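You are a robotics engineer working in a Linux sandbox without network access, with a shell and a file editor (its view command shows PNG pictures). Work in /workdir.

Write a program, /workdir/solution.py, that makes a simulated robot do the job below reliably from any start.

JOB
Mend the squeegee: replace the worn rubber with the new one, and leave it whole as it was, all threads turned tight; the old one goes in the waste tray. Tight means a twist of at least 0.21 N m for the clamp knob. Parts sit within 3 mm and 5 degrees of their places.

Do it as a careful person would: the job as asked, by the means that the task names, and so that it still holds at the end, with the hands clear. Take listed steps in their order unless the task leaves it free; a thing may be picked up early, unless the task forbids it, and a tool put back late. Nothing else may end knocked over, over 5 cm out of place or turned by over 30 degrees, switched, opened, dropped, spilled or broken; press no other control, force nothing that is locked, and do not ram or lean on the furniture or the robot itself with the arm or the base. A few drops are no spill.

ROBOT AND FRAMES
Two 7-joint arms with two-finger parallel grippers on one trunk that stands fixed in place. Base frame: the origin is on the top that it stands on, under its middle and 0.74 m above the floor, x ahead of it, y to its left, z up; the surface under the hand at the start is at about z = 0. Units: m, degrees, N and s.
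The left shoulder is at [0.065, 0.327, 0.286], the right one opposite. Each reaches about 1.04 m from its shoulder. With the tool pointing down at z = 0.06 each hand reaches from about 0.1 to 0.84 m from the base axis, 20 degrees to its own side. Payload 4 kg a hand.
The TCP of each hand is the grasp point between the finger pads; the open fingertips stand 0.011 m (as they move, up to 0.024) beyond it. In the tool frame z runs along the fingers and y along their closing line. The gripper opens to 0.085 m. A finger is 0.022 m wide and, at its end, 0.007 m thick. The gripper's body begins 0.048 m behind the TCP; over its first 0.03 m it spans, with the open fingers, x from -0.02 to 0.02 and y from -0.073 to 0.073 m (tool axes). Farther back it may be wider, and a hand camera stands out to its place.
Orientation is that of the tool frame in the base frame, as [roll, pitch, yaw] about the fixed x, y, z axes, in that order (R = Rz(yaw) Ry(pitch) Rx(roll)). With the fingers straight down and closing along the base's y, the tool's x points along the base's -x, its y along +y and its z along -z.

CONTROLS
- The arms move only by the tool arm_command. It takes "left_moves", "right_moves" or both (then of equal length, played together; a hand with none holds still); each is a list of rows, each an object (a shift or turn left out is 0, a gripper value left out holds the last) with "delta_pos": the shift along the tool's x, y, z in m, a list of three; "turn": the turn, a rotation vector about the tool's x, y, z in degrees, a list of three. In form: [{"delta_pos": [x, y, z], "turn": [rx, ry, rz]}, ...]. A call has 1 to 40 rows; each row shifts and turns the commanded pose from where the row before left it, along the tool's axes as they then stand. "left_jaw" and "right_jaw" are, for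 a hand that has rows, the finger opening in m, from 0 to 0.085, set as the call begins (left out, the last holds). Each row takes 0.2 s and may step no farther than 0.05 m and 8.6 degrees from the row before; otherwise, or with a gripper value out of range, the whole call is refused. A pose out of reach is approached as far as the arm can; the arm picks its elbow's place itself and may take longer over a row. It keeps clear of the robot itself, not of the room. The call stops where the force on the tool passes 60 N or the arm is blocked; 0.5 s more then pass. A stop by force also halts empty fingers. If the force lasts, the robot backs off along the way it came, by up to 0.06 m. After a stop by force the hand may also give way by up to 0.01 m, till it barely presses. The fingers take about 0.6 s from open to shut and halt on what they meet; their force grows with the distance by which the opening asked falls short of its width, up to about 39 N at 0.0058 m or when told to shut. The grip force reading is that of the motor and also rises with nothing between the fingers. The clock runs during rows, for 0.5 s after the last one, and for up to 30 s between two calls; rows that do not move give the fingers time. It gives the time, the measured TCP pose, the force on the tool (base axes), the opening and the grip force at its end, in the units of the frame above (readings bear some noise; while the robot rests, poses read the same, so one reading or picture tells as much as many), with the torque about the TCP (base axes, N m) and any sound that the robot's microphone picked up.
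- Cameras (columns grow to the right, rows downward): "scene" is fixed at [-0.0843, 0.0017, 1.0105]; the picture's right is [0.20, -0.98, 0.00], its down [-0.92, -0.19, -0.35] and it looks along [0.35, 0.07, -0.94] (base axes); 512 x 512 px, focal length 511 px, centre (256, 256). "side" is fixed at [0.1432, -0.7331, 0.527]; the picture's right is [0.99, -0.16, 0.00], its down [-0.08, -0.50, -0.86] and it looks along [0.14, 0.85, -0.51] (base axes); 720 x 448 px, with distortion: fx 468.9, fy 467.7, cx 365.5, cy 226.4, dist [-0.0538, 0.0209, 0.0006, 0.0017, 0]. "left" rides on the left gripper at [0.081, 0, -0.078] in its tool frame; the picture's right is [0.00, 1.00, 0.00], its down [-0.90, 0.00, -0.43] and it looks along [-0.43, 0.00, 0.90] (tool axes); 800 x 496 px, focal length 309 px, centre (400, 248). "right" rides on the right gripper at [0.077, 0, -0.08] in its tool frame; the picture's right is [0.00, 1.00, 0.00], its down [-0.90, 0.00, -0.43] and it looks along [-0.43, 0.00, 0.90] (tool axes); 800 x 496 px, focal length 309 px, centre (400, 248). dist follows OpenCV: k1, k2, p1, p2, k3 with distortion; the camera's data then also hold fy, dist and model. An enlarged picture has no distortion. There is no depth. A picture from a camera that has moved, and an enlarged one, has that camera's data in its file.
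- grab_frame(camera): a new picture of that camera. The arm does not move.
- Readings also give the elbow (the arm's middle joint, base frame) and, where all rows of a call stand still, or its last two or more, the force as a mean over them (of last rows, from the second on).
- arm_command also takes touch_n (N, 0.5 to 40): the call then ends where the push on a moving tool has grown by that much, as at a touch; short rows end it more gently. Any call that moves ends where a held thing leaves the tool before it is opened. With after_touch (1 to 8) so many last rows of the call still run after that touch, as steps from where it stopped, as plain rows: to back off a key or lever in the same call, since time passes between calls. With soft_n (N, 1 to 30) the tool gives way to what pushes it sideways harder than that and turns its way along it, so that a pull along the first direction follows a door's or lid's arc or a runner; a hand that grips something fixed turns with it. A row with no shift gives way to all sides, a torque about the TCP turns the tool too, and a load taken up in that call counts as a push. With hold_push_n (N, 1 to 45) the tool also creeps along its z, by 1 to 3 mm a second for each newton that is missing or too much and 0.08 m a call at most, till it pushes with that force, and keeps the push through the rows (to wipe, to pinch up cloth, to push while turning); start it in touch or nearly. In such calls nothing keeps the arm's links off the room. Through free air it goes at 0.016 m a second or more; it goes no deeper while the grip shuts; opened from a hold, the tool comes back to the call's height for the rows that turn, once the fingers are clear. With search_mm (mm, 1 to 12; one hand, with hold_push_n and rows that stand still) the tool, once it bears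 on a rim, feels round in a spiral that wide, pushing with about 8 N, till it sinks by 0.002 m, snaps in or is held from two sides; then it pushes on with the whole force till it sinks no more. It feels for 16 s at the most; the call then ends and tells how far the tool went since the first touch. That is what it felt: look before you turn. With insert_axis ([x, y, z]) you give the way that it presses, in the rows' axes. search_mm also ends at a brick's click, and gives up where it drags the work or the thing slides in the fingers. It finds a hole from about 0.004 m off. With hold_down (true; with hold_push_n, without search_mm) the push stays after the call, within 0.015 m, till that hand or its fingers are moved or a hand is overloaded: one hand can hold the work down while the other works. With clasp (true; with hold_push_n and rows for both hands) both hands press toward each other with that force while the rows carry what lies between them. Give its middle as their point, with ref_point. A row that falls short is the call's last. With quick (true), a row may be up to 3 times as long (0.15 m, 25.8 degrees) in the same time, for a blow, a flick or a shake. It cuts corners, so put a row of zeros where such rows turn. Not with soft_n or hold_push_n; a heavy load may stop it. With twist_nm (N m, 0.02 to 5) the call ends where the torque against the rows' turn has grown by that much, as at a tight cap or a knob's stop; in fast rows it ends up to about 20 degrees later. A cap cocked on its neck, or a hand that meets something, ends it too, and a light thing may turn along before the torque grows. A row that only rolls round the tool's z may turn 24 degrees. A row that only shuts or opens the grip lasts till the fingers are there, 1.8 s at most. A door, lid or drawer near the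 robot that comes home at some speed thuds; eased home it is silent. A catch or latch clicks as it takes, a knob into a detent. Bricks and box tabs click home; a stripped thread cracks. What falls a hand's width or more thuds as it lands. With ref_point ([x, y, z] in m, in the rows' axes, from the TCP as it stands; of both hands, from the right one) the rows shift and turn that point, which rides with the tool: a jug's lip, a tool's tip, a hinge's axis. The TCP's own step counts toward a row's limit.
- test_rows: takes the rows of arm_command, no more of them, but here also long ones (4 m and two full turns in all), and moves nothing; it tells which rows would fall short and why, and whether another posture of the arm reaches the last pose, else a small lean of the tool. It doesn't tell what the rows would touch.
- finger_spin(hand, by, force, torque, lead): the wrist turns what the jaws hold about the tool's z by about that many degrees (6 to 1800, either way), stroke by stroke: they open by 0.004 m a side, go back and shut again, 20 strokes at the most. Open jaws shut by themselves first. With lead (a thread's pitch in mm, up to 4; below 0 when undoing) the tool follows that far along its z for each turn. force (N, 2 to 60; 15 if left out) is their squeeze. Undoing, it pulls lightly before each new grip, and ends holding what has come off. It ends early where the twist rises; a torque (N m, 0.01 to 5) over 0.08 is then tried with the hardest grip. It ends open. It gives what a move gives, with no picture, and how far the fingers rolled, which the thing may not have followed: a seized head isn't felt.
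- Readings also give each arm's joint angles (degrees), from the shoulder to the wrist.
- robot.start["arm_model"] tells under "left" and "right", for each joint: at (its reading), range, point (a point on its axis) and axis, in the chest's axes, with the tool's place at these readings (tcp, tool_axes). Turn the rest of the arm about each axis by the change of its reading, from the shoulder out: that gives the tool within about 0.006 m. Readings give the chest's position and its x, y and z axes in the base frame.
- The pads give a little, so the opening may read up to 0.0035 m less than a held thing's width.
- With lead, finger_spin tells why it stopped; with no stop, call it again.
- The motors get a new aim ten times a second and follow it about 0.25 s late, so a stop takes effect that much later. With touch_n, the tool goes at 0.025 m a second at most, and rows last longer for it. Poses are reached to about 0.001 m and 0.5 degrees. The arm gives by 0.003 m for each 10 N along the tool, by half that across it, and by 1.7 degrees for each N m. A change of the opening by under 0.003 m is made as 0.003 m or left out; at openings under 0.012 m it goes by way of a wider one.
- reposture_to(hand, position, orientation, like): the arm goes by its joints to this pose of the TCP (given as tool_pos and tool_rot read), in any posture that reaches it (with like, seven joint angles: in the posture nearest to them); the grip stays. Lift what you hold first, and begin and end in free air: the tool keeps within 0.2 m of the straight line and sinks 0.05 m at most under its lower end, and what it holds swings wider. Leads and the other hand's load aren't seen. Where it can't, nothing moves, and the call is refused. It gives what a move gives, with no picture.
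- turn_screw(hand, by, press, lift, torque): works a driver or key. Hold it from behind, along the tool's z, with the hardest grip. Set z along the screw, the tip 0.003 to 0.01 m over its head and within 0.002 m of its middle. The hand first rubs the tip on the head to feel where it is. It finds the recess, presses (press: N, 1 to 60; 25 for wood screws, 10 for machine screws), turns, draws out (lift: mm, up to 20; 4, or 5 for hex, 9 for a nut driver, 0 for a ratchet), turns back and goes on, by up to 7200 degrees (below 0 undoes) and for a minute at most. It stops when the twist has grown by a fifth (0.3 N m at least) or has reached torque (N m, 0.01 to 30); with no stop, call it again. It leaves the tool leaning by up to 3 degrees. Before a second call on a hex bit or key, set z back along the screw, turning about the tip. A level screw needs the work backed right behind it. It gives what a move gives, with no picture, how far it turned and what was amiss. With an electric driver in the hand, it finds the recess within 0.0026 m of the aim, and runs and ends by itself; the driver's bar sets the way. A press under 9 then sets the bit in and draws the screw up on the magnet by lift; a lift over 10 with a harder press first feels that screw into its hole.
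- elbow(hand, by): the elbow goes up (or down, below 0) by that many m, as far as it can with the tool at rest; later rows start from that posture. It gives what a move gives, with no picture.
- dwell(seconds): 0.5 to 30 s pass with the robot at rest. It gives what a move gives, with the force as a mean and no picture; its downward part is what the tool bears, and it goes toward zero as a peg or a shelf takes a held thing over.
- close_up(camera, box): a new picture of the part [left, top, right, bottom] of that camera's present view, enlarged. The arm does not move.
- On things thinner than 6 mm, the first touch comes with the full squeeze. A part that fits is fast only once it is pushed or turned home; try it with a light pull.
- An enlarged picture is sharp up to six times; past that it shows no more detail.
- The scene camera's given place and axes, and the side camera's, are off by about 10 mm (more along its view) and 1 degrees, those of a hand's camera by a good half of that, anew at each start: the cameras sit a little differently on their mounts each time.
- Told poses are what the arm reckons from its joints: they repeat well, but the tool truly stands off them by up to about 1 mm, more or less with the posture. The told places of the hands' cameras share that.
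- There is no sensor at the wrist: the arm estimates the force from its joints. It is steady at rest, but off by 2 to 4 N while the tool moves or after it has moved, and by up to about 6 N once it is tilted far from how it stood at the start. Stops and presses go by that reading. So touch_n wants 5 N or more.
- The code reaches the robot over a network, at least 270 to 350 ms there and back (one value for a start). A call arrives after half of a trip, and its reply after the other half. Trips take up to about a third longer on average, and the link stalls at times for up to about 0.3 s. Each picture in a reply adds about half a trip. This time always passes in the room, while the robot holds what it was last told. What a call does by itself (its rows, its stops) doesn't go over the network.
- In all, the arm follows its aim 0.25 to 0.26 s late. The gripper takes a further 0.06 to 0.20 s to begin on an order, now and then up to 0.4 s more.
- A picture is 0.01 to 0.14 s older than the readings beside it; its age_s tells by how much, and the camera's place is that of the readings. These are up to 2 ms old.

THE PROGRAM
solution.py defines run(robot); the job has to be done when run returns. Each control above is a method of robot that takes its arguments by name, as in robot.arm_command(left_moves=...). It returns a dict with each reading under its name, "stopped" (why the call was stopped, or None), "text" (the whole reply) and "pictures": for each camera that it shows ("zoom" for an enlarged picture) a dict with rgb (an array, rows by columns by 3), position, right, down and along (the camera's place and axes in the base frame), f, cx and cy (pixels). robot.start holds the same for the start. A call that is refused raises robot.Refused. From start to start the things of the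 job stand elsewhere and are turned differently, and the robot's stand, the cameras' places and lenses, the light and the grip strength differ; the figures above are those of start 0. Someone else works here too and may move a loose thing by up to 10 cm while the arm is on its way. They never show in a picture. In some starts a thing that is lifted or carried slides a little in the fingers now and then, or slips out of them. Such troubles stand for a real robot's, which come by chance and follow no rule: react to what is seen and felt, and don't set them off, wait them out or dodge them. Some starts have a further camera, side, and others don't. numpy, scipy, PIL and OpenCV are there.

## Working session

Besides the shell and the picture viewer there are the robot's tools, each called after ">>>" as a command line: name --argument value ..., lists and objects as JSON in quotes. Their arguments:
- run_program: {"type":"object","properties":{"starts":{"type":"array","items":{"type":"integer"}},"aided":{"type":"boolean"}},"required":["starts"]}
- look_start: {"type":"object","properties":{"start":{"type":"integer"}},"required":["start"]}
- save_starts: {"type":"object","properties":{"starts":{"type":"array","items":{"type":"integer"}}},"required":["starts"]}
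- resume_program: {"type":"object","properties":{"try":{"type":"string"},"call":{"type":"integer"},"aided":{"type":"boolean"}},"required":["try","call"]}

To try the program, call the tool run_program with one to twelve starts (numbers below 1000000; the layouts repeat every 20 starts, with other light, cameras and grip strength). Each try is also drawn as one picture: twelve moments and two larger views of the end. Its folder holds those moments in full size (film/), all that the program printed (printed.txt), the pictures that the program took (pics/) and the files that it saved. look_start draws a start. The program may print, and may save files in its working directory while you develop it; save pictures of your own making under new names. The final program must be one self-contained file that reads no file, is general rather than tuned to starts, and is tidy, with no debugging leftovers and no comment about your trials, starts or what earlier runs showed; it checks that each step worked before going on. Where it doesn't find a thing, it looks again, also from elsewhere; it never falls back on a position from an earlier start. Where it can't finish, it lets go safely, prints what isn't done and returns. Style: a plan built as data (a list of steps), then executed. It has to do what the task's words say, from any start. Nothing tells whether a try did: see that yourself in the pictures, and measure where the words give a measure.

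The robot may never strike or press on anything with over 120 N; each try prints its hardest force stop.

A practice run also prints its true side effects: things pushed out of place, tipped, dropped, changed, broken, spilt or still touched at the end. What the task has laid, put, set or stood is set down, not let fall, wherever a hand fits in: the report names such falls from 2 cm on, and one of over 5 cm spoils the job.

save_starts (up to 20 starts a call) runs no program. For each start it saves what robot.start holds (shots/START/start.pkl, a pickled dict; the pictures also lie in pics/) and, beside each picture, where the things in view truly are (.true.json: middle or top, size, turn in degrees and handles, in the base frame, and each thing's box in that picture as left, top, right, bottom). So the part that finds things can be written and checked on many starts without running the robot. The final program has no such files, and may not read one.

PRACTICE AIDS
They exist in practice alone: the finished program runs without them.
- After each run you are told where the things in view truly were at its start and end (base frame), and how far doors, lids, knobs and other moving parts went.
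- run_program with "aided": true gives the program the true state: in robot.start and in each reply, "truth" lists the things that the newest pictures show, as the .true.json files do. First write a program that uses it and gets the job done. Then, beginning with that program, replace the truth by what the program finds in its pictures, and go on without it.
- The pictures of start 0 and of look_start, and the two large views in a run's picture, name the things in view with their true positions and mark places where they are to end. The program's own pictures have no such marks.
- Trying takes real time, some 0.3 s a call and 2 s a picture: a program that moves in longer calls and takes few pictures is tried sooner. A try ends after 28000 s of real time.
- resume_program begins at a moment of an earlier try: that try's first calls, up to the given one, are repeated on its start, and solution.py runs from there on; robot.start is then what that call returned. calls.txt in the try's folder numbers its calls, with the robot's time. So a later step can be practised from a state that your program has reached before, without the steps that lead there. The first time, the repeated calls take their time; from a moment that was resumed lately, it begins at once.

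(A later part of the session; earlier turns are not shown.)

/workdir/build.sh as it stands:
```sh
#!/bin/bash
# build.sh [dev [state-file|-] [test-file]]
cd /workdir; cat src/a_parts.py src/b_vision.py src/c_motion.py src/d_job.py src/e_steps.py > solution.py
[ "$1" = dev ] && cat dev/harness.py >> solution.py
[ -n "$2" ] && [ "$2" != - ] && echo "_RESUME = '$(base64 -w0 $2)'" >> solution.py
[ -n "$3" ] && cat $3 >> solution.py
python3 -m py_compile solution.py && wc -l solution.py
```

```bash
cd /workdir && cat src/e_steps.py; cat dev/harness.py dev/tools.py dev/test_drop.py dev/t12.py dev/t13.py
```

```text
# --------------------------------------------------------------------------------------- the job


class Mending(Bench):
    """The steps of the job. Each one checks its result, and may be begun again after a trouble."""

    def find_squeegee(self):
        for hand in self.both:
            hand.move(hand.pose.raised(PERCH_Z))
            attempt(self, hand.straighten)
        self.holder = find_fixture(self.look_at_scene())
        if self.holder is None:
            for hand in self.both:
                hand.retire(hand.side * min(hand.side * hand.bearing(hand.pose.p) + 25, 75))
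            raise Trouble("the squeegee was not found")
        self.hands = [hand for hand in self.both if self.holder.local(hand.shoulder)[1] < 0.1] or self.both
        for hand in self.both:
            hand.retire(hand.side * 75 if hand in self.hands else 0)
        self.holder = find_fixture(self.look_at_scene()) or self.holder

    def calibrate(self):
        """Find how each hand's camera sits on its mount, by looking at the knobs from several sides."""
        rough, first_seen = self.holder, None
        for hand in sorted(self.hands, key=lambda hand: apart(hand.shoulder, rough.p)):
            self.use(hand)
            yaws = rough.yaw + np.arange(-540, 541, 180)
            first = min(yaws, key=lambda yaw: abs(yaw - hand.bearing(rough.p) - hand.side * 90))
            sightings = []
            for turn, z, aside in ((0, 0.2, -0.03), (0, 0.11, 0), (90, 0.16, -0.03), (180, 0.11, -0.02), (180, 0.2, 0)):
                pose = Place(self.holder.point(0, aside, z), first + hand.side * turn)
                if not hand.can_reach([pose]):
                    continue
                hand.travel(pose)
                knobs = [self.on_stud(knob).p for knob in self.knobs]
                view = hand.look(knobs, 0.045)
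                rings = [find_rings(view, knob, 0.045) for knob in knobs]
                sightings += [(view, index, view.pixel(found[0])) for index, found in enumerate(rings) if found]
                if all(rings) and len(sightings) == 2:
                    self.holder = holder_from([found[0] for found in rings])
            if len(sightings) < 6:
                raise Trouble(f"the {hand.name} hand did not see the knobs")
            correction, knobs, miss = solve_mount(sightings, knobs)
            if miss > 0.001 or abs(apart(*knobs) - 2 * STUD_X) > 0.002:
                raise Trouble(f"the views of the {hand.name} hand do not agree")
            # Each arm reckons its place a little differently; the first one sets the frame for both.
            self.holder = first_seen = first_seen or holder_from(knobs)
            hand.correction, hand.offset = correction, hand.offset + holder_from(knobs).p - self.holder.p

        self.scene_error = (find_fixture(self.scene) or rough).p - self.holder.p
        for knob in self.knobs:
            knob.place = self.on_stud(knob)
        self.bar.place = self.on_holder(0, BAR_Y, BAR_TOP)
        self.worn.place = self.on_holder(0, SLOT_Y, SLOT_TOP)

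    def find_supplies(self):
        for part in (self.new, self.tray):
            part.place = self.on_holder(0, -0.1, part.levels()[-1])
            if not self.spot(part, self.scene, 0.6):
                self.search(part, 0.6)
        self.rest = Box(self.new.place.backed(-NEW_RUBBER.thickness), REST.length, REST.width)

    def take_off(self, knob):
        """Undo a knob and lay it aside."""
        if knob.place.slope > 45 or apart(knob.place.p, self.on_stud(knob).p) > 0.004:
            knob.wound = 0
            return self.clear_away(knob)
        transfer = self.plan_transfer(knob, self.free_spots(knob), (STROKE, 0))
        hand = transfer.hand
        self.approach(knob, transfer)
        while knob.wound > 0 and not knob.askew:
            hand.stroke(STROKE)
            knob.wind(-STROKE)
        # The last strokes pull at the knob, for which it is taken deeper.
        hand.move(hand.pose.backed(-0.004))
        for _ in range(2 * THREAD_ANGLE // STROKE):
            reply = self.robot.finger_spin(hand=hand.name, by=-STROKE, force=30, torque=0.6, lead=-1000 * THREAD_PITCH)
            stopped = hand.read(reply)
            if stopped:
                break
            hand.roll(transfer.take.yaw - hand.pose.yaw, KNOB_GRIP.opening - 0.004)
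        if "come off" not in str(stopped) or not knob.is_in(hand):
            raise Trouble(f"the {knob.name} did not come off")
        knob.wound = 0
        knob.place = Place(hand.pose.point(0, 0, KNOB_GRIP.depth - fingertip(KNOB_GRIP.width)), 0.0)
        self.seize(knob)
        self.lay_aside(knob, transfer)

    def clear_away(self, part):
        """Take a part up and lay it on a free spot."""
        transfer = self.plan_transfer(part, self.free_spots(part))
        self.approach(part, transfer)
        self.seize(part)
        self.lay_aside(part, transfer)

    def lay_aside(self, part, transfer):
        self.lay(part, transfer.put, transfer.goal)
        if part.askew:
            raise Trouble(f"the {part.name} does not lie flat on the bench")

    def worn_is_in_tray(self):
        return self.worn.place.p[2] < 0.022 and self.tray.boxes()[0].gap(self.worn.boxes()[0].corners).max() < 0.003

    def throw_out_worn(self):
        """Lay the worn rubber in the waste tray."""
        level = TRAY_FLOOR + WORN_RUBBER.thickness
        transfer = self.plan_transfer(self.worn, [(0, self.tray.place.backed(level - TRAY.thickness))])
        self.hand.travel(transfer.put.raised(LOOK_Z), 0.085)
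        self.locate(self.tray)
        if self.worn_is_in_tray():
            return
        self.approach(self.worn, transfer)
        self.seize(self.worn)
        self.lay(self.worn, transfer.put, self.tray.place.backed(level - TRAY.thickness))
        self.hand.move(self.hand.pose.raised(LOOK_Z), jaw=0.085)
        self.locate(self.tray)
        if not self.worn_is_in_tray():
            raise Trouble("the worn rubber does not lie in the tray")

    def seat(self, part, y, top):
        """Put the new rubber or the bar in its place on the holder."""
        if part.lies_at(self.on_holder(0, y, top)):
            return
        transfer = self.plan_transfer(part, [(0, self.on_holder(0, y, top))])
        if part is self.bar and not self.on_fixture(part):
            self.measure_holder(transfer.put.yaw)
        goal, planned = self.on_holder(0, y, top), part.place
        self.approach(part, transfer)
        if part.shape is BAR and abs(wrap(part.place.yaw - planned.yaw)) > 90:
            raise Trouble("the clamp bar lies the other way round")
        self.seize(part)
        self.carry(part, part.aim(transfer.put, goal))
        self.insert(part, transfer.put, goal)
        self.release(part, goal)
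        if not part.lies_at(goal):
            raise Trouble(f"the {part.name} does not lie in its seat")

    def put_on(self, knob):
        """Set a knob on its stud, down to the start of the thread."""
        if knob.lies_at(self.on_stud(knob)):
            return
        if knob.askew or self.on_fixture(knob):
            self.take_off(knob)
        goal, end = self.on_stud(knob), self.on_stud(knob, STUD_TOP - 0.001).p
        transfer = self.plan_transfer(knob, [(0, goal)], (0, -STROKE))
        hand = transfer.hand
        hand.travel(transfer.put.backed(HOVER), KNOB_GRIP.opening)
        seen = find_stud_over_bar(hand.look(end, 0.012), end)
        if seen is not None:
            goal = goal._replace(p=at(seen, KNOB_LOOSE_TOP))
        self.approach(knob, transfer)
        self.seize(knob)
        self.carry(knob, knob.aim(transfer.put, goal))
        if self.set_down(knob, transfer.put, goal) > 0.003:
            hand.play([STILL] * 3, hold_push_n=8, search_mm=3)
            if np.linalg.norm(hand.pose.carrying(knob.in_tool).p - goal.p) > 0.0045:
                raise Trouble(f"the {knob.name} did not go onto its stud")
        self.release(knob, goal)
        if not knob.lies_at(self.on_stud(knob)):
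            raise Trouble(f"the {knob.name} does not sit on its stud")

    def turn_tight(self, knob):
        """Run a knob down its thread in quick strokes, then tighten it in small, measured turns."""
        self.put_on(knob)
        transfer = self.choose([Transfer(cost + abs(pose.yaw - hand.pose.yaw) / 400, hand, 0, pose, pose, None)
                                for hand in self.hands for cost, pose in self.stances(hand, knob, knob.place, 0, -STROKE)],
                               (-STROKE, 0))
        hand = transfer.hand
        self.approach(knob, transfer)
        if knob.askew:
            raise Trouble(f"the {knob.name} has not followed its thread")
        while knob.wound < THREAD_ANGLE - STROKE:
            hand.idle_twists.append(hand.stroke(-STROKE))
            knob.wind(STROKE)
        self.tighten(knob)
        hand.set_jaw(KNOB_GRIP.opening)
        hand.move(hand.pose.backed(HOVER), step=0.02)
        self.locate(knob)
        if not knob.lies_at(self.on_stud(knob, KNOB_TOP)):
            raise Trouble(f"the {knob.name} has not come down on the bar")

    def tighten(self, knob):
        """Turn till the twist, averaged over several readings, has risen well over what counts as tight."""
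        hand = self.hand
        idle, best = np.median(hand.idle_twists), 0.0
        angles, twists = [-60.0] * 8 + [0.0], [idle] * 9
        knob.wind(STROKE)
        for stroke in range(1, 7):
            hand.set_jaw(0.0)
            while angles[-1] < stroke * STROKE:
                # The reading drifts, so it is also compared with that of a little earlier.
                base = max(idle, np.mean([twist for angle, twist in zip(angles, twists) if -70 <= angle - angles[-1] <= -30] or idle))
                best = max(best, np.mean(twists[-8:]) - base)
                if best > 1.5 * TIGHT_NM or np.mean(twists[-8:]) - idle > 2.3 * TIGHT_NM:
                    return
                angle = 6.0 if np.mean(twists[-3:]) - base < 0.5 * TIGHT_NM else 1.5
                hand.roll(-angle, rise=-THREAD_PITCH * angle / 360)
                angles.append(angles[-1] + angle)
                twists.append(hand.twist)
            if stroke > 1 and best > 1.3 * TIGHT_NM:
                return
            hand.roll(STROKE, KNOB_GRIP.opening - 0.004)
        raise Trouble(f"the {knob.name} does not get tight")


Step = namedtuple("Step", "aim action arguments", defaults=((),))
ATTEMPTS = 12


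def make_plan(job):
    first, second = job.knobs
    return [
        Step("find the squeegee", job.find_squeegee),
        Step("calibrate the hands' cameras", job.calibrate),
        Step("find the new rubber and the waste tray", job.find_supplies),
        Step("take off the first knob", job.take_off, [first]),
        Step("take off the second knob", job.take_off, [second]),
        Step("lift off the clamp bar", job.clear_away, [job.bar]),
        Step("lay the worn rubber in the waste tray", job.throw_out_worn),
        Step("lay the new rubber in the holder", job.seat, [job.new, SLOT_Y, SLOT_TOP]),
        Step("put the clamp bar back", job.seat, [job.bar, BAR_Y, BAR_TOP]),
        Step("put the first knob on", job.put_on, [first]),
        Step("turn the first knob tight", job.turn_tight, [first]),
        Step("put the second knob on", job.put_on, [second]),
        Step("turn the second knob tight", job.turn_tight, [second]),
        Step("take the hands clear", job.retire),
    ]


def attempt(job, action, *arguments):
    """Whether an action went through."""
    try:
        action(*arguments)
        return True
    except (Trouble, job.robot.Refused) as trouble:
        print(f"   {trouble}")
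        return False


def perform(job, step):
    """Carry out a step, beginning it again after each trouble."""
    for _ in range(ATTEMPTS):
        if attempt(job, step.action, *step.arguments):
            return True
        attempt(job, job.let_go)
    return False


def run(robot):
    job = Mending(robot)
    plan = make_plan(job)
    for index, step in enumerate(plan):
        print(f"{index + 1}. {step.aim}")
        if not perform(job, step):
            attempt(job, job.retire)
            print("Not done: " + "; ".join(rest.aim for rest in plan[index:]))
            return
    print("The squeegee is mended.")


# ==== DEV HARNESS ====
import time as _time, pickle as _pickle, traceback as _tb, builtins as _b, io as _io, zlib as _zlib, base64 as _b64
np.set_printoptions(precision=1, suppress=True, linewidth=200)
_log = open('log.txt', 'w')
_S = dict(t=0, truth={}, n=0, step=0)
_RESUME = None
_TEST = None
def L(*a):
    _b.print(f"[{_S['t']:.0f} #{_S['n']}]", *a, file=_log, flush=True)
def print(*a):
    L('##', *a)
    if str(a[0]).startswith(('  ', 'Not', 'The')): _b.print(f"[{_S['t']:.0f} s, step {_S['step']}]", *a)
def _truth(part, place):
    name = 'clamp knob' if part.shape is KNOB else part.name
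    ts = _S['truth'].get(name)
    return ts and min(ts, key=lambda t: apart(t['centre'], place.p))
def _err(part, place=None):
    place = place or part.place
    t = _truth(part, place)
    s = f"{part.name} at {place.p * 1e3} ypr {place.yaw:.1f} {place.pitch:.1f} {place.roll:.1f}" + ' ASKEW' * part.askew
    c = place.point(0, 0, {KNOB: -.0105, BAR: .0055, TRAY: -.015}.get(part.shape, -.005))
    return s if not t else s + f" ERR {(c - t['centre']) * 1e3} {wrap(place.yaw - t['yaw'], 180):.1f} tilt {t.get('tilt')}"
class _Robot:
    def __init__(s, r): s.r, s.start, s.Refused = r, r.start, r.Refused
    def __getattr__(s, name):
        def call(**k):
            try: rep = getattr(s.r, name)(**k)
            except s.r.Refused as e:
                L('REFUSED', name, e); raise
            _S['rep'] = rep; _S['n'] += 1; _S['t'] = rep.get('t', _S['t']); _S['j'] = {h: [round(a) for a in rep.get(h + '_joint angles', [])] or _S.get('j', {}).get(h) for h in ('left', 'right')}
            if rep.get('truth'):
                for n in {t['name'] for t in rep['truth']}: _S['truth'][n] = [t for t in rep['truth'] if t['name'] == n and 'centre' in t]
            extra = ' | '.join(l for l in rep['text'].split('\n') if not l.startswith(('t:', 'left_', 'right_', 'chest', 'left joints', 'right joints')))
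            extra = extra.replace("the force on the tool changed by as much as was asked; the commanded pose now lies on the row's line, as far along as the tool got", 'touch')
            if extra and name not in ('grab_frame', 'close_up') and 'every row is in reach' not in extra: L('  >', name, extra[:260])
            return rep
        return call
def _wrap(cls, name, after):
    old = getattr(cls, name)
    def new(self, *a, **k):
        r = old(self, *a, **k)
        try: after(self, r, *a, **k)
        except Exception as e: L('log error', name, repr(e))
        return r
    setattr(cls, name, new)
def _save(hand, view, *a, **k):
    keep = dict(view.__dict__); keep['rgb'] = view.rgb.astype(np.uint8); keep['tool'] = (tuple(view.tool[0]), view.tool[1])
    _pickle.dump(dict(view=keep, truth=_S['truth'], around=a), open(f"w{_S['n']:04d}.pkl", 'wb'))
_holder = lambda s: (s.holder.p * 1e3, f'{s.holder.yaw:.2f}', [(t['centre'], t['yaw']) for t in _S['truth'].get('squeegee holder', [])])
_off = lambda h, pose: ((h.pose.p - pose.p) * 1e3, np.subtract(h.pose[1:], pose[1:]))
_wrap(Hand, 'look', _save)
_wrap(Hand, 'settle', lambda h, r, pose: L('  settle', *_off(h, pose)))
_wrap(Hand, 'lower', lambda h, r, pose, *a: L('  lower', *_off(h, pose), _S['j'][h.name]))
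_wrap(Bench, 'sight', lambda s, r, part: L('  sight', _err(part) if r else part.name + ' NONE'))
_wrap(Bench, 'spot', lambda s, r, part, *a: L('  spot', _err(part) if r else part.name + ' NONE'))
_wrap(Bench, 'see_in_hand', lambda s, r, part, **k: L(f'  in hand w={s.hand.opening}', part.in_tool.p * 1e3, np.array(part.in_tool[1:]), _err(part, s.hand.pose.carrying(part.in_tool))))
_wrap(Bench, 'choose', lambda s, r, *a: L(f'  choose {r.hand.name} cost {r.cost:.1f}', *[(np.round(p.p * 1e3).tolist(), *[round(float(v)) for v in p[1:]]) for p in (r.take, r.put)]))
_wrap(Bench, 'measure_holder', lambda s, r, *a: L('  holder', *_holder(s)))
_wrap(Mending, 'calibrate', lambda s, r: L('  cal', *_holder(s), [(h.name, h.correction * 1e3, h.offset * 1e3) for h in s.hands], s.scene_error * 1e3))
_wrap(Hand, 'retire', lambda h, r, b: L('  retired', h.name, _S['j'][h.name]))
_wrap(Hand, 'straighten', lambda h, r: L('  straightened', h.name, _S['j'][h.name]))
_old_stud2 = find_stud_over_bar
def find_stud_over_bar(view, near, *a):
    r = _old_stud2(view, near, *a); L('  stud', *([None] if r is None else (r * 1e3, (r - near) * 1e3))); return r
_old_stud = find_stud
def find_stud(view, near, *a):
    r = _old_stud(view, near, *a); L('  stud', *([None] if r is None else (r * 1e3, (r - near) * 1e3))); return r
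_old_roll = Hand.roll
def _roll(h, angle, jaw=None, rise=0.0):
    _old_roll(h, angle, jaw, rise)
    if jaw is None or jaw == 0:
        ks = _S['truth'].get('clamp knob'); k = ks and min(ks, key=lambda t: apart(t['centre'], h.pose.p))
        _S.setdefault('rolls', []).append((round(angle, 1), h.twist, h.opening, k and k['yaw']))
Hand.roll = _roll
def _rolls(s, r, *a):
    L('  rolls', ' '.join(f'{a:g}:{t:.2f}:{w * 1e3:.1f}:{y}' for a, t, w, y in _S.pop('rolls', [])))
_wrap(Mending, 'tighten', _rolls); _wrap(Mending, 'take_off', _rolls)
class _P(_pickle.Pickler):
    def persistent_id(s, o):
        if isinstance(o, _Robot): return ('robot',)
        if isinstance(o, (type, Slab, Grip)):
            for k, v in globals().items():
                if v is o and not k.startswith('_'): return ('g', k)
class _U(_pickle.Unpickler):
    def persistent_load(s, i): return _S['robot'] if i[0] == 'robot' else globals()[i[1]]
def _dump(job):
    f = _io.BytesIO(); rgb = job.scene and job.scene.rgb
    if job.scene: job.scene.rgb = rgb.astype(np.uint8)
    _P(f).dump((job, _S['step'], _S['n']))
    if job.scene: job.scene.rgb = rgb
    open(f"state{_S['n']:04d}.z", 'wb').write(_zlib.compress(f.getvalue()))
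_old_attempt = attempt
def attempt(job, action, *arguments):
    if action.__name__ not in ('let_go', 'straighten'): _dump(job); L('  state', _S['step'], action.__name__)
    return _old_attempt(job, action, *arguments)
_old_perform = perform
def perform(job, step):
    _S['step'] += 1
    return _old_perform(job, step)
_run = run
def run(robot):
    t0 = _time.time(); _S['robot'] = robot = _Robot(robot)
    try:
        if _RESUME:
            job, step, _S['n'] = _U(_io.BytesIO(_zlib.decompress(_b64.b64decode(_RESUME)))).load()
            job.scene.rgb = job.scene.rgb.astype(np.float32); _S['step'] = step - 1
            if _TEST: _TEST(job)
            else:
                for s in make_plan(job)[step - 1:]:
                    print(s.aim)
                    if not perform(job, s): print('Not done', s.aim); break
        elif _TEST: _TEST(Mending(robot))
        else: _run(robot)
    except Exception:
        L(_tb.format_exc()); _b.print(_tb.format_exc())
    _b.print('real', round(_time.time() - t0), 'robot', _S['t'])
import pickle, glob, numpy as np, cv2
from PIL import Image
def load(run, pat):
    return [pickle.load(open(f,'rb')) for f in sorted(glob.glob(f'/workdir/runs/{run}/v*{pat}*.pkl'))]
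def sheet(ims, cols, sc=1.0, out='/tmp/a.png'):
    ims=[cv2.resize(np.ascontiguousarray(i if i.ndim==3 else np.dstack([i]*3)),None,fx=sc,fy=sc,interpolation=cv2.INTER_AREA if sc<1 else cv2.INTER_CUBIC) for i in ims]
    h=max(i.shape[0] for i in ims); w=max(i.shape[1] for i in ims)
    M=np.zeros((h*((len(ims)+cols-1)//cols),w*cols,3),np.uint8)
    for k,i in enumerate(ims): M[(k//cols)*h:(k//cols)*h+i.shape[0],(k%cols)*w:(k%cols)*w+i.shape[1]]=i
    Image.fromarray(M).save(out)
def src():
    return ''.join(open(f'/workdir/src/{f}.py').read() for f in ('a_parts','b_vision','c_motion','d_job','e_steps'))
def wload(run, n, View):
    d=pickle.load(open(f'/workdir/runs/{run}/w{n:04d}.pkl','rb')); v=View.__new__(View); v.__dict__.update(d['view']); v.rgb=v.rgb.astype(np.float32); v.truth=d['truth']; v.around=d['around']
    G=View.__init__.__globals__
    if len(v.tool)==3: v.tool=(G['Place'].of(v.tool[0],v.tool[1]@G['FLIP'],0),v.tool[2])
    else: v.tool=(G['Place'](*v.tool[0]),v.tool[1])
    return v
def wims(run, ns):
    return [pickle.load(open(f'/workdir/runs/{run}/w{n:04d}.pkl','rb'))['view']['rgb'] for n in ns]

ATTEMPTS = 6
_D = dict(armed=False, rng=np.random.default_rng())
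_old_carry = Bench.carry
def _carry(job, part, put):
    if not _D['armed']: return _old_carry(job, part, put)
    _D['armed'] = False
    hand, calls = job.hand, []
    def move(*poses, step=0.04, **k):
        calls.append(1)
        if len(calls) == 1: return Hand.move(hand, *poses, step=step, **k)
        rows = hand.rows(poses, step); k = int(_D['rng'].integers(0, max(len(rows) - 2, 1)))
        if k: hand.play_through(rows[:k])
        L('DROP', part.name, k, len(rows), hand.pose.p * 1e3)
        try: hand.play(rows[k:k + 4], hand.opening + 0.008)
        except Trouble: pass
        hand.set_jaw(0.0)
        hand.opening = 0.0
        raise Trouble('TEST drop')
    hand.move = move
    try: _old_carry(job, part, put)
    finally: del hand.move
Bench.carry = _carry
def _go(job, action, *a, drop=True):
    _D['armed'] = drop
    L('STEP', action.__name__, getattr(a[0], 'name', '') if a else '')
    ok = perform(job, Step('', action, a))
    if not ok:
        print('Not done', action.__name__); job.retire(); raise SystemError('test failed')
def _TEST(job):
    k1, k2 = job.knobs
    for a in (job.find_squeegee, job.calibrate, job.find_supplies): _go(job, a, drop=False)
    _go(job, job.take_off, k1); _go(job, job.take_off, k2); _go(job, job.clear_away, job.bar)
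    _go(job, job.throw_out_worn); _go(job, job.seat, job.new, SLOT_Y, SLOT_TOP); _go(job, job.seat, job.bar, BAR_Y, BAR_TOP)
    for _ in range(2):
        _go(job, job.clear_away, job.bar); _go(job, job.seat, job.bar, BAR_Y, BAR_TOP)
    for k in (k1, k2, k1):
        _go(job, job.put_on, k); _go(job, job.clear_away, k)
    job.retire()
from tools import *
import os,sys
exec(src())
def crops(run,lo,hi,size=.035,want=lambda t:t.get('tilt',0)>10):
    out=[]
    for f in sorted(os.listdir(f'../runs/{run}')):
        if f[0]=='w' and f.endswith('pkl') and lo<=int(f[1:5])<=hi:
            v=wload(run,int(f[1:5]),View)
            for t in v.truth['clamp knob']:
                c=np.array(t['centre'])
                if not want(t) or not v.shows(c[None])[0]: continue
                px=v.pixel(c); r=v.focal*size/np.linalg.norm(c-v.eye)
                M=np.array([[100/r,0,100-px[0]*100/r],[0,100/r,100-px[1]*100/r]])
                im=cv2.warpAffine(v.rgb,M,(200,200),flags=cv2.INTER_CUBIC)
                im=(255*(np.clip(im,0,255)/255)**.7).astype(np.uint8)
                cv2.putText(im,f"{run[4:]} {f[1:5]} t{t.get('tilt')}",(2,12),0,.42,(255,255,0)); out.append(im)
    return out
if __name__=='__main__':
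    ims=crops('020_start4',140,200)[:12]+crops('020_start6',208,245)[:8]+crops('020_start1',340,392)[:10]+crops('020_start1',760,800)[:4]+crops('020_start2',640,720)[:14]
    sheet(ims,8)
from tools import *
import os,sys
exec(src())
def views(run,lo=0,hi=9999):
    for f in sorted(os.listdir(f'../runs/{run}')):
        if f[0]=='w' and f.endswith('pkl') and lo<=int(f[1:5])<=hi: yield int(f[1:5]),wload(run,int(f[1:5]),View)
if __name__=='__main__':
  np.set_printoptions(precision=2,suppress=True,linewidth=170)
  for run in ('020_start1','020_start2','020_start4','020_start6','019_start3','019_start14','019_start5','019_start9','014_start11','014_start12','013_start7','013_start18'):
    k=0
    for n,v in views(run,60):
        if v.around and np.ndim(v.around[0])==1 and v.around[1]==0.06:
            t=min(v.truth['clamp knob'],key=lambda t:apart(t['centre'],v.around[0]))
            if t.get('tilt',0)>3 or apart(t['centre'],v.around[0])>.003: continue
            top=at(t['centre'],t['centre'][2]+.0102)
            P=np.array([[top+r*unit(a) for a in range(0,360,10)] for r in (.0038,.007,.011)])
            rgb=v.sample(P); l=np.log(rgb+4); f=lambda x:np.r_[np.median(x.max(-1)),np.median(np.log(x+4)[...,0]-np.log(x+4)[...,1]),np.median(np.log(x+4)[...,2]-np.log(x+4)[...,1])]
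            m=v.rgb.max(-1)
            print(run,n,'z',t['centre'][2],'head',f(rgb[1:]),'ring',f(rgb[0]),'pic',f(v.rgb),np.percentile(m,[75,90])); k+=1
            if k>2: break
```

```bash
cd /workdir && ./build.sh dev && nproc && free -g && df -h /workdir | tail -1 && du -sh runs
```

```text
1546 solution.py
2
               total        used        free      shared  buff/cache   available
Mem:               3           0           2           0           0           3
Swap:              0           0           0
/dev/vda        252G  4.3G   77G   6% /
2.8G	runs
```

>>> run_program --starts '[100,101,102,104,106,107,108,110,111,112,113,115]' --aided true

```text
start 100: the program ran to its end; ended at 963 s after 513 calls; force stops 0; side effects: none; picture: runs/021_start100/film.png
truly, at the start (base frame, m): new rubber middle [0.199, 0.39, 0.019], turned -66.0 degrees; clamp bar middle [0.314, 0.11, 0.04], turned -90.0 degrees; clamp knob middle [0.328, 0.176, 0.045], turned -90.0 degrees; clamp knob middle [0.328, 0.044, 0.045], turned -90.0 degrees; worn rubber middle [0.29, 0.11, 0.025], turned -90.0 degrees; waste top [0.233, -0.19, 0.004], turned -80.0 degrees; squeegee holder middle [0.32, 0.11, 0.032], turned -90.0 degrees; squeegee leaflet middle [0.567, 0.121, 0.133], turned -71.0 degrees; waste tray middle [0.233, -0.19, 0.015], turned -80.0 degrees; ribbed rest middle [0.199, 0.39, 0.007], turned -66.0 degrees
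truly, at the end (base frame, m): new rubber middle [0.29, 0.11, 0.025], turned -90.0 degrees; clamp bar middle [0.313, 0.109, 0.04], turned -90.0 degrees; clamp knob middle [0.328, 0.175, 0.045], turned -10.0 degrees; clamp knob middle [0.328, 0.043, 0.045], turned -21.0 degrees; worn rubber middle [0.233, -0.191, 0.009], turned -80.0 degrees; waste top [0.233, -0.191, 0.004], turned -80.0 degrees; ribbed rest middle [0.199, 0.391, 0.007], turned -66.0 degrees
[963 s, step 14] The squeegee is mended.
real 1112 robot 963.2

start 101: the program ran to its end; ended at 974 s after 504 calls; force stops 0; side effects: none; picture: runs/021_start101/film.png
truly, at the start (base frame, m): new rubber middle [0.316, 0.317, 0.019], turned -113.0 degrees; clamp bar middle [0.364, 0.01, 0.04], turned -90.0 degrees; clamp knob middle [0.378, 0.076, 0.045], turned -90.0 degrees; clamp knob middle [0.378, -0.056, 0.045], turned -90.0 degrees; worn rubber middle [0.34, 0.01, 0.025], turned -90.0 degrees; waste top [0.355, -0.339, 0.004], turned -109.0 degrees; ribbed rest middle [0.316, 0.317, 0.007], turned -113.0 degrees; squeegee leaflet middle [0.612, -0.05, 0.133], turned -101.0 degrees; squeegee holder middle [0.37, 0.01, 0.032], turned -90.0 degrees; waste tray middle [0.355, -0.339, 0.015], turned -109.0 degrees
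truly, at the end (base frame, m): new rubber middle [0.34, 0.011, 0.025], turned -90.0 degrees; clamp bar middle [0.364, 0.011, 0.04], turned -90.0 degrees; clamp knob middle [0.378, 0.076, 0.045], turned 12.0 degrees; clamp knob middle [0.378, -0.056, 0.045], turned 2.0 degrees; worn rubber middle [0.355, -0.339, 0.009], turned -109.0 degrees; waste top [0.355, -0.339, 0.004], turned -109.0 degrees
[974 s, step 14] The squeegee is mended.
real 1164 robot 974.1

start 102: the program ran to its end; ended at 963 s after 522 calls; force stops 0; side effects: none; picture: runs/021_start102/film.png
truly, at the start (base frame, m): new rubber middle [0.231, 0.309, 0.019], turned -112.0 degrees; clamp bar middle [0.314, 0.06, 0.04], turned -90.0 degrees; clamp knob middle [0.328, 0.126, 0.045], turned -90.0 degrees; clamp knob middle [0.328, -0.006, 0.045], turned -90.0 degrees; worn rubber middle [0.29, 0.06, 0.025], turned -90.0 degrees; waste top [0.391, -0.296, 0.004], turned -85.0 degrees; squeegee leaflet middle [0.543, 0.152, 0.133], turned -91.0 degrees; squeegee holder middle [0.32, 0.06, 0.032], turned -90.0 degrees; waste tray middle [0.391, -0.296, 0.015], turned -85.0 degrees; ribbed rest middle [0.231, 0.309, 0.007], turned -112.0 degrees
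truly, at the end (base frame, m): new rubber middle [0.29, 0.06, 0.025], turned -90.0 degrees; clamp bar middle [0.314, 0.059, 0.04], turned -91.0 degrees; clamp knob middle [0.328, 0.125, 0.045], turned 2.0 degrees; clamp knob middle [0.328, -0.007, 0.045], turned -10.0 degrees; worn rubber middle [0.391, -0.295, 0.009], turned -85.0 degrees; waste top [0.391, -0.296, 0.004], turned -85.0 degrees
[416 s, step 6]    what the hand held has slipped out
[963 s, step 14] The squeegee is mended.
real 1143 robot 963.3

start 104: the program ran to its end; ended at 960 s after 522 calls; force stops 0; side effects: none; picture: runs/021_start104/film.png
truly, at the start (base frame, m): new rubber middle [0.392, 0.301, 0.019], turned -54.0 degrees; clamp bar middle [0.364, -0.04, 0.04], turned -90.0 degrees; clamp knob middle [0.378, 0.026, 0.045], turned -90.0 degrees; clamp knob middle [0.378, -0.106, 0.045], turned -90.0 degrees; worn rubber middle [0.34, -0.04, 0.025], turned -90.0 degrees; waste top [0.286, -0.376, 0.004], turned -58.0 degrees; squeegee leaflet middle [0.582, -0.104, 0.133], turned -99.0 degrees; squeegee holder middle [0.37, -0.04, 0.032], turned -90.0 degrees; ribbed rest middle [0.392, 0.301, 0.007], turned -54.0 degrees; waste tray middle [0.286, -0.376, 0.015], turned -58.0 degrees; carton middle [0.72, -0.5, 0.04], turned -85.0 degrees
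truly, at the end (base frame, m): new rubber middle [0.34, -0.04, 0.025], turned -90.0 degrees; clamp bar middle [0.363, -0.041, 0.04], turned -90.0 degrees; clamp knob middle [0.378, 0.025, 0.045], turned -7.0 degrees; clamp knob middle [0.378, -0.107, 0.045], turned -27.0 degrees; worn rubber middle [0.287, -0.377, 0.009], turned -58.0 degrees; waste top [0.286, -0.376, 0.004], turned -58.0 degrees
[960 s, step 14] The squeegee is mended.
real 1130 robot 959.8

start 106: the program ran to its end; ended at 1031 s after 568 calls; force stops 0; side effects: none; picture: runs/021_start106/film.png
truly, at the start (base frame, m): new rubber middle [0.287, 0.347, 0.019], turned -119.0 degrees; clamp bar middle [0.364, 0.06, 0.04], turned -90.0 degrees; clamp knob middle [0.378, 0.126, 0.045], turned -90.0 degrees; clamp knob middle [0.378, -0.006, 0.045], turned -90.0 degrees; worn rubber middle [0.34, 0.06, 0.025], turned -90.0 degrees; waste top [0.288, -0.287, 0.004], turned -117.0 degrees; squeegee holder middle [0.37, 0.06, 0.032], turned -90.0 degrees; waste tray middle [0.288, -0.287, 0.015], turned -117.0 degrees; squeegee leaflet middle [0.666, 0.08, 0.133], turned -76.0 degrees; ribbed rest middle [0.287, 0.347, 0.007], turned -119.0 degrees
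truly, at the end (base frame, m): new rubber middle [0.34, 0.06, 0.025], turned -90.0 degrees; clamp bar middle [0.364, 0.06, 0.04], turned -90.0 degrees; clamp knob middle [0.378, 0.126, 0.045], turned -2.0 degrees; clamp knob middle [0.378, -0.006, 0.045], turned -15.0 degrees; worn rubber middle [0.289, -0.287, 0.009], turned -117.0 degrees; waste top [0.288, -0.288, 0.004], turned -117.0 degrees
[773 s, step 12]    the fingers missed the second knob
[789 s, step 12]    the second knob does not lie as expected
[1031 s, step 14] The squeegee is mended.
real 1199 robot 1030.7

start 107: the program ran to its end; ended at 950 s after 489 calls; force stops 0; side effects: none; picture: runs/021_start107/film.png
truly, at the start (base frame, m): new rubber middle [0.357, -0.089, 0.019], turned 10.0 degrees; clamp bar middle [0.59, 0.014, 0.04], turned 0.0 degrees; clamp knob middle [0.524, 0.028, 0.045], turned 0.0 degrees; clamp knob middle [0.656, 0.028, 0.045], turned 0.0 degrees; worn rubber middle [0.59, -0.01, 0.025], turned 0.0 degrees; waste top [0.864, -0.089, 0.004], turned -23.0 degrees; squeegee leaflet middle [0.516, 0.273, 0.133], turned -11.0 degrees; squeegee holder middle [0.59, 0.02, 0.032], turned 0.0 degrees; ribbed rest middle [0.357, -0.089, 0.007], turned 10.0 degrees
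truly, at the end (base frame, m): new rubber middle [0.59, -0.01, 0.025], turned 0.0 degrees; clamp bar middle [0.591, 0.014, 0.04], turned 0.0 degrees; clamp knob middle [0.524, 0.029, 0.045], turned 58.0 degrees; clamp knob middle [0.656, 0.028, 0.045], turned 79.0 degrees; worn rubber middle [0.864, -0.089, 0.009], turned -23.0 degrees; waste top [0.864, -0.089, 0.004], turned -23.0 degrees; squeegee leaflet middle [0.516, 0.273, 0.133], turned -11.0 degrees
[950 s, step 14] The squeegee is mended.
real 1150 robot 950.2

start 108: the program ran to its end; ended at 969 s after 507 calls; force stops 0; side effects: none; picture: runs/021_start108/film.png
truly, at the start (base frame, m): new rubber middle [0.31, 0.363, 0.019], turned -115.0 degrees; clamp bar middle [0.364, 0.06, 0.04], turned -90.0 degrees; clamp knob middle [0.378, 0.126, 0.045], turned -90.0 degrees; clamp knob middle [0.378, -0.006, 0.045], turned -90.0 degrees; worn rubber middle [0.34, 0.06, 0.025], turned -90.0 degrees; waste top [0.315, -0.24, 0.004], turned -71.0 degrees; squeegee leaflet middle [0.563, -0.02, 0.133], turned -94.0 degrees; squeegee holder middle [0.37, 0.06, 0.032], turned -90.0 degrees; waste tray middle [0.315, -0.24, 0.015], turned -71.0 degrees; ribbed rest middle [0.31, 0.363, 0.007], turned -115.0 degrees
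truly, at the end (base frame, m): new rubber middle [0.34, 0.06, 0.025], turned -90.0 degrees; clamp bar middle [0.364, 0.059, 0.04], turned -91.0 degrees; clamp knob middle [0.378, 0.125, 0.045], turned 3.0 degrees; clamp knob middle [0.378, -0.007, 0.045], turned 4.0 degrees; worn rubber middle [0.315, -0.241, 0.009], turned -71.0 degrees; waste top [0.315, -0.24, 0.004], turned -71.0 degrees
[968 s, step 14] The squeegee is mended.
real 1111 robot 968.4

start 110: the program ran to its end; ended at 1004 s after 527 calls; force stops 0; side effects: none; picture: runs/021_start110/film.png
truly, at the start (base frame, m): new rubber middle [0.304, 0.29, 0.019], turned -82.0 degrees; clamp bar middle [0.314, 0.01, 0.04], turned -90.0 degrees; clamp knob middle [0.328, 0.076, 0.045], turned -90.0 degrees; clamp knob middle [0.328, -0.056, 0.045], turned -90.0 degrees; worn rubber middle [0.29, 0.01, 0.025], turned -90.0 degrees; waste top [0.207, -0.304, 0.004], turned -91.0 degrees; squeegee leaflet middle [0.619, -0.056, 0.133], turned -90.0 degrees; ribbed rest middle [0.304, 0.29, 0.007], turned -82.0 degrees; squeegee holder middle [0.32, 0.01, 0.032], turned -90.0 degrees; waste tray middle [0.207, -0.304, 0.015], turned -91.0 degrees
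truly, at the end (base frame, m): new rubber middle [0.29, 0.01, 0.025], turned -90.0 degrees; clamp bar middle [0.314, 0.01, 0.04], turned -91.0 degrees; clamp knob middle [0.328, 0.075, 0.045], turned -3.0 degrees; clamp knob middle [0.328, -0.057, 0.045], turned -5.0 degrees; worn rubber middle [0.209, -0.304, 0.009], turned -91.0 degrees; waste top [0.208, -0.305, 0.004], turned -91.0 degrees
[1004 s, step 14] The squeegee is mended.
real 1156 robot 1003.8

start 111: the program ran to its end; ended at 963 s after 532 calls; force stops 0; side effects: none; picture: runs/021_start111/film.png
truly, at the start (base frame, m): new rubber middle [0.248, 0.231, 0.019], turned -99.0 degrees; clamp bar middle [0.364, -0.09, 0.04], turned -90.0 degrees; clamp knob middle [0.378, -0.024, 0.045], turned -90.0 degrees; clamp knob middle [0.378, -0.156, 0.045], turned -90.0 degrees; worn rubber middle [0.34, -0.09, 0.025], turned -90.0 degrees; waste top [0.455, -0.414, 0.004], turned -78.0 degrees; squeegee leaflet middle [0.594, -0.009, 0.133], turned -106.0 degrees; waste tray middle [0.455, -0.414, 0.015], turned -78.0 degrees; squeegee holder middle [0.37, -0.09, 0.032], turned -90.0 degrees; ribbed rest middle [0.248, 0.231, 0.007], turned -99.0 degrees; carton middle [0.72, -0.55, 0.04], turned -85.0 degrees
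truly, at the end (base frame, m): new rubber middle [0.34, -0.09, 0.025], turned -90.0 degrees; clamp bar middle [0.364, -0.09, 0.04], turned -91.0 degrees; clamp knob middle [0.378, -0.025, 0.045], turned -27.0 degrees; clamp knob middle [0.378, -0.157, 0.045], turned -17.0 degrees; worn rubber middle [0.456, -0.415, 0.009], turned -79.0 degrees; waste top [0.455, -0.414, 0.004], turned -78.0 degrees
[962 s, step 14] The squeegee is mended.
real 1168 robot 962.5

start 112: the program ran to its end; ended at 986 s after 515 calls; force stops 0; side effects: none; picture: runs/021_start112/film.png
truly, at the start (base frame, m): new rubber middle [0.393, 0.247, 0.019], turned -127.0 degrees; clamp bar middle [0.364, -0.09, 0.04], turned -90.0 degrees; clamp knob middle [0.378, -0.024, 0.045], turned -90.0 degrees; clamp knob middle [0.378, -0.156, 0.045], turned -90.0 degrees; worn rubber middle [0.34, -0.09, 0.025], turned -90.0 degrees; waste top [0.298, -0.415, 0.004], turned -87.0 degrees; squeegee leaflet middle [0.635, -0.05, 0.133], turned -97.0 degrees; waste tray middle [0.298, -0.415, 0.015], turned -87.0 degrees; squeegee holder middle [0.37, -0.09, 0.032], turned -90.0 degrees; ribbed rest middle [0.393, 0.247, 0.007], turned -127.0 degrees
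truly, at the end (base frame, m): new rubber middle [0.34, -0.09, 0.025], turned -90.0 degrees; clamp bar middle [0.364, -0.09, 0.04], turned -90.0 degrees; clamp knob middle [0.379, -0.025, 0.045], turned -15.0 degrees; clamp knob middle [0.378, -0.157, 0.045], turned -6.0 degrees; worn rubber middle [0.299, -0.415, 0.009], turned -87.0 degrees; waste top [0.298, -0.415, 0.004], turned -87.0 degrees; waste tray middle [0.298, -0.415, 0.015], turned -87.0 degrees
[770 s, step 12]    the second knob does not lie as expected
[986 s, step 14] The squeegee is mended.
real 1158 robot 985.5

start 113: the program ran to its end; ended at 996 s after 556 calls; force stops 0; side effects: none; picture: runs/021_start113/film.png
truly, at the start (base frame, m): new rubber middle [0.148, 0.202, 0.019], turned -96.0 degrees; clamp bar middle [0.264, -0.04, 0.04], turned -90.0 degrees; clamp knob middle [0.278, 0.026, 0.045], turned -90.0 degrees; clamp knob middle [0.278, -0.106, 0.045], turned -90.0 degrees; worn rubber middle [0.24, -0.04, 0.025], turned -90.0 degrees; waste top [0.267, -0.357, 0.004], turned -101.0 degrees; squeegee leaflet middle [0.513, 0.058, 0.133], turned -88.0 degrees; waste tray middle [0.267, -0.357, 0.015], turned -101.0 degrees; carton middle [0.62, -0.5, 0.04], turned -85.0 degrees; squeegee holder middle [0.27, -0.04, 0.032], turned -90.0 degrees; ribbed rest middle [0.148, 0.202, 0.007], turned -96.0 degrees
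truly, at the end (base frame, m): new rubber middle [0.24, -0.04, 0.025], turned -90.0 degrees; clamp bar middle [0.263, -0.04, 0.04], turned -90.0 degrees; clamp knob middle [0.278, 0.026, 0.045], turned -17.0 degrees; clamp knob middle [0.278, -0.106, 0.045], turned -9.0 degrees; worn rubber middle [0.267, -0.358, 0.009], turned -101.0 degrees; waste top [0.267, -0.358, 0.004], turned -101.0 degrees
[996 s, step 14] The squeegee is mended.
real 1192 robot 996.3

start 115: the program ran to its end; ended at 958 s after 513 calls; force stops 0; side effects: none; picture: runs/021_start115/film.png
truly, at the start (base frame, m): new rubber middle [0.219, 0.254, 0.019], turned -70.0 degrees; clamp bar middle [0.314, -0.04, 0.04], turned -90.0 degrees; clamp knob middle [0.328, 0.026, 0.045], turned -90.0 degrees; clamp knob middle [0.328, -0.106, 0.045], turned -90.0 degrees; worn rubber middle [0.29, -0.04, 0.025], turned -90.0 degrees; waste top [0.379, -0.399, 0.004], turned -57.0 degrees; squeegee leaflet middle [0.59, 0.049, 0.133], turned -99.0 degrees; waste tray middle [0.379, -0.399, 0.015], turned -57.0 degrees; squeegee holder middle [0.32, -0.04, 0.032], turned -90.0 degrees; carton middle [0.67, -0.5, 0.04], turned -85.0 degrees; ribbed rest middle [0.219, 0.254, 0.007], turned -70.0 degrees
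truly, at the end (base frame, m): new rubber middle [0.289, -0.04, 0.025], turned -90.0 degrees; clamp bar middle [0.313, -0.039, 0.04], turned -90.0 degrees; clamp knob middle [0.328, 0.026, 0.045], turned -17.0 degrees; clamp knob middle [0.328, -0.106, 0.045], turned -8.0 degrees; worn rubber middle [0.379, -0.398, 0.009], turned -57.0 degrees; waste top [0.379, -0.399, 0.004], turned -57.0 degrees
[958 s, step 14] The squeegee is mended.
real 1114 robot 957.8
```

```bash
cd /workdir && grep -n -B25 -A30 "fingers missed" runs/021_start106/log.txt | cut -c1-260
```

```text
94-[549 #283]   state 10 put_on
95-[559 #287]   retired left [-20, 2, 56, 96, -1, 83, 62]
96-[559 #288]   choose right cost 0.5 ([209.0, 210.0, 32.0], 0, 0, 0) ([378.0, 125.0, 72.0], 0, 0, 0)
97-[573 #295]   stud [378.4 124.7  48. ] [ 0. -0.  0.]
98-[579 #299]   sight first knob at [209.5 210.   21. ] ypr 0.0 0.0 0.0 ERR [ 0.5 -0.  -0.5] -39.0 tilt 0
99-[583 #301]   lower [ 0.4  0.2 -0.5] [ 0.1 -0.1  0.1] [69, 52, -10, 81, 10, 48, 98]
100-[586 #304]   in hand w=0.03 [ -0.3  -0.2 -10.3] [ 0.3  0.  -0.1] first knob at [209.2 210.2  21. ] ypr 0.0 -0.0 0.0 ERR [-0.8 -0.8 -0.5] -39.0 tilt 0
101-[593 #308]   in hand w=0.03 [ -0.3  -0.3 -10.5] [ 0.3  0.  -0.1] first knob at [378.3 125.9  80.1] ypr 0.5 0.0 0.0 ERR [-0.7 -0.1 -0.4] -38.5 tilt 0
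102-[597 #310]   settle [-0.1 -0.5  0.3] [0.2 0.  0. ]
103-[600 #311]   > arm_command stopped in row 12 (right hand): touch
104-[600 #311]   lower [-0.1  0.2  3.6] [ 0.2  0.  -0.1] [49, 48, -10, 80, 10, 53, 118]
105-[605 #315]   sight first knob at [378.2 125.1  61.5] ypr 0.0 0.0 0.0 ERR [-0.8  0.1  0. ] -39.0 tilt 0
106-[605 #315] ## 11. turn the first knob tight
107-[605 #315]   state 11 turn_tight
108-[605 #316]   choose right cost 0.0 ([378.0, 125.0, 72.0], 0, 0, 0) ([378.0, 125.0, 72.0], 0, 0, 0)
109-[607 #318]   sight first knob at [378.4 125.1  61.5] ypr 0.0 0.0 0.0 ERR [-0.6  0.1  0. ] -39.0 tilt 0
110-[611 #320]   lower [ 0.   0.3 -0.1] [ 0.2  0.1 -0.1] [49, 48, -12, 80, 11, 53, 117]
111-[754 #395]   rolls -120:0.33:30.0:-82.0 -120:-0.06:30.4:159.0 -120:0.04:30.9:39.0 -120:0.12:30.0:-82.0 -120:0.07:30.4:159.0 -120:0.17:30.9:39.0 -120:0.02:29.6:-82.0 -120:-0.05:30.4:159.0 -120:0.19:30.9:38.0 -120:0.04:29.6:-82.0 -120:0.11:30.4:159.0 -120:0.
112-[758 #399]   sight first knob at [378.5 125.9  55. ] ypr 0.0 0.0 0.0 ERR [ 0.5 -0.1 -0.5] 2.0 tilt 0
113-[758 #399] ## 12. put the second knob on
114-[758 #399]   state 12 put_on
115-[758 #400]   choose right cost 0.1 ([240.0, -90.0, 32.0], 0, 0, 0) ([379.0, -7.0, 72.0], 0, 0, 0)
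116-[762 #403]   stud [377.7  -6.1  48. ] [-1.   1.2  0. ]
117-[768 #407]   sight second knob at [240.4 -90.5  21. ] ypr 0.0 0.0 0.0 ERR [-0.6 -0.5 -0.5] -38.0 tilt 0
118-[772 #409]   lower [-0.4 -0.3 -0.4] [-0.2 -0.1  0. ] [12, 50, -61, 132, 72, 45, 53]
119:[773 #410] ##    the fingers missed the second knob
120-[776 #412]   state 12 put_on
121-[776 #413]   choose right cost 1.5 ([240.0, -90.0, 32.0], 0, 0, 0) ([241.0, -82.0, 32.0], 0, 0, 0)
122-[785 #420]   sight second knob NONE
123-[789 #424]   spot second knob at [149.3 -76.4  50. ] ypr 0.0 0.0 0.0 ASKEW ERR [ 2.3 -2.4 28.5] -39.0 tilt 0
124-[789 #424] ##    the second knob does not lie as expected
125-[792 #426]   state 12 put_on
126-[792 #427]   choose right cost 3.4 ([149.0, -76.0, 61.0], 0, 0, 0) ([161.0, -22.0, 32.0], 0, 0, 0)
127-[801 #434]   sight second knob at [147.2 -73.9  21. ] ypr 0.0 0.0 0.0 ERR [ 0.2  0.1 -0.5] -39.0 tilt 0
128-[804 #437]   sight second knob at [147.1 -73.8  21. ] ypr 0.0 0.0 0.0 ERR [ 0.1  0.2 -0.5] -39.0 tilt 0
129-[808 #439]   lower [-0.6 -0.7 -0. ] [ 0.2 -0.3 -0.2] [34, 44, -53, 138, 72, 36, 34]
130-[810 #442]   in hand w=0.0296 [ -0.7  -0.2 -10.9] [-0.2  0.4  0.2] second knob at [146.5 -74.5  21. ] ypr 0.0 0.0 0.0 ERR [-0.5 -0.5 -0.5] -38.0 tilt 0
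131-[816 #446]   in hand w=0.0296 [ -0.7  -0.2 -11. ] [-0.2  0.5  0.2] second knob at [161.  -22.1  31.4] ypr -0.4 0.8 0.3 ERR [-0.1 -0.1 -0.1] -38.4 tilt 1
132-[816 #446]   settle [ 0.3 -0.2  0. ] [-0.2  0.3  0.1]
133-[819 #447]   > arm_command stopped in row 8 (right hand): touch
134-[819 #447]   lower [0.4 0.5 4.2] [-0.3 -0.1  0.2] [35, 47, -54, 128, 66, 40, 43]
135-[823 #451]   sight second knob at [161.3 -21.3  21. ] ypr 0.0 0.0 0.0 ERR [ 0.3 -0.3 -0.5] -38.0 tilt 0
136-[823 #451]   rolls 
137-[823 #452]   choose right cost 0.0 ([161.0, -21.0, 32.0], 0, 0, 0) ([379.0, -7.0, 72.0], 0, 0, 0)
138-[829 #456]   stud [377.1  -5.9  48. ] [-1.6  1.4  0. ]
139-[834 #460]   sight second knob at [161.3 -21.2  21. ] ypr 0.0 0.0 0.0 ERR [ 0.3 -0.2 -0.5] -38.0 tilt 0
140-[838 #462]   lower [ 0.1  0.1 -0.1] [ 0.2  0.3 -0. ] [35, 47, -54, 128, 65, 40, 44]
141-[841 #465]   in hand w=0.0296 [  0.2  -0.2 -10.7] [ 0.1 -0.3 -0. ] second knob at [161.3 -21.5  21. ] ypr 0.0 -0.0 0.0 ERR [ 0.3 -0.5 -0.5] -37.0 tilt 0
142-[848 #469]   in hand w=0.0296 [  0.2  -0.1 -10.9] [ 0.1 -0.3 -0. ] second knob at [377.4  -4.8  81.1] ypr -0.0 -0.3 -0.0 ERR [ 0.4 -0.8 -0.4] -37.0 tilt 0
143-[852 #471]   settle [ 0.1  0.  -0.4] [-0.1  0.   0. ]
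144-[856 #472]   > arm_command stopped in row 12 (right hand): touch
145-[856 #472]   lower [ 0.5 -0.1  3.4] [-0.1  0.   0. ] [10, 54, -60, 102, 55, 59, 88]
146-[860 #476]   sight second knob at [377.2  -6.   61.5] ypr 0.0 0.0 0.0 ERR [-0.8 -0.   0. ] -37.0 tilt 0
147-[860 #476] ## 13. turn the second knob tight
148-[860 #476]   state 13 turn_tight
149-[860 #477]   choose right cost 0.0 ([377.0, -6.0, 72.0], 0, 0, 0) ([377.0, -6.0, 72.0], 0, 0, 0)
```

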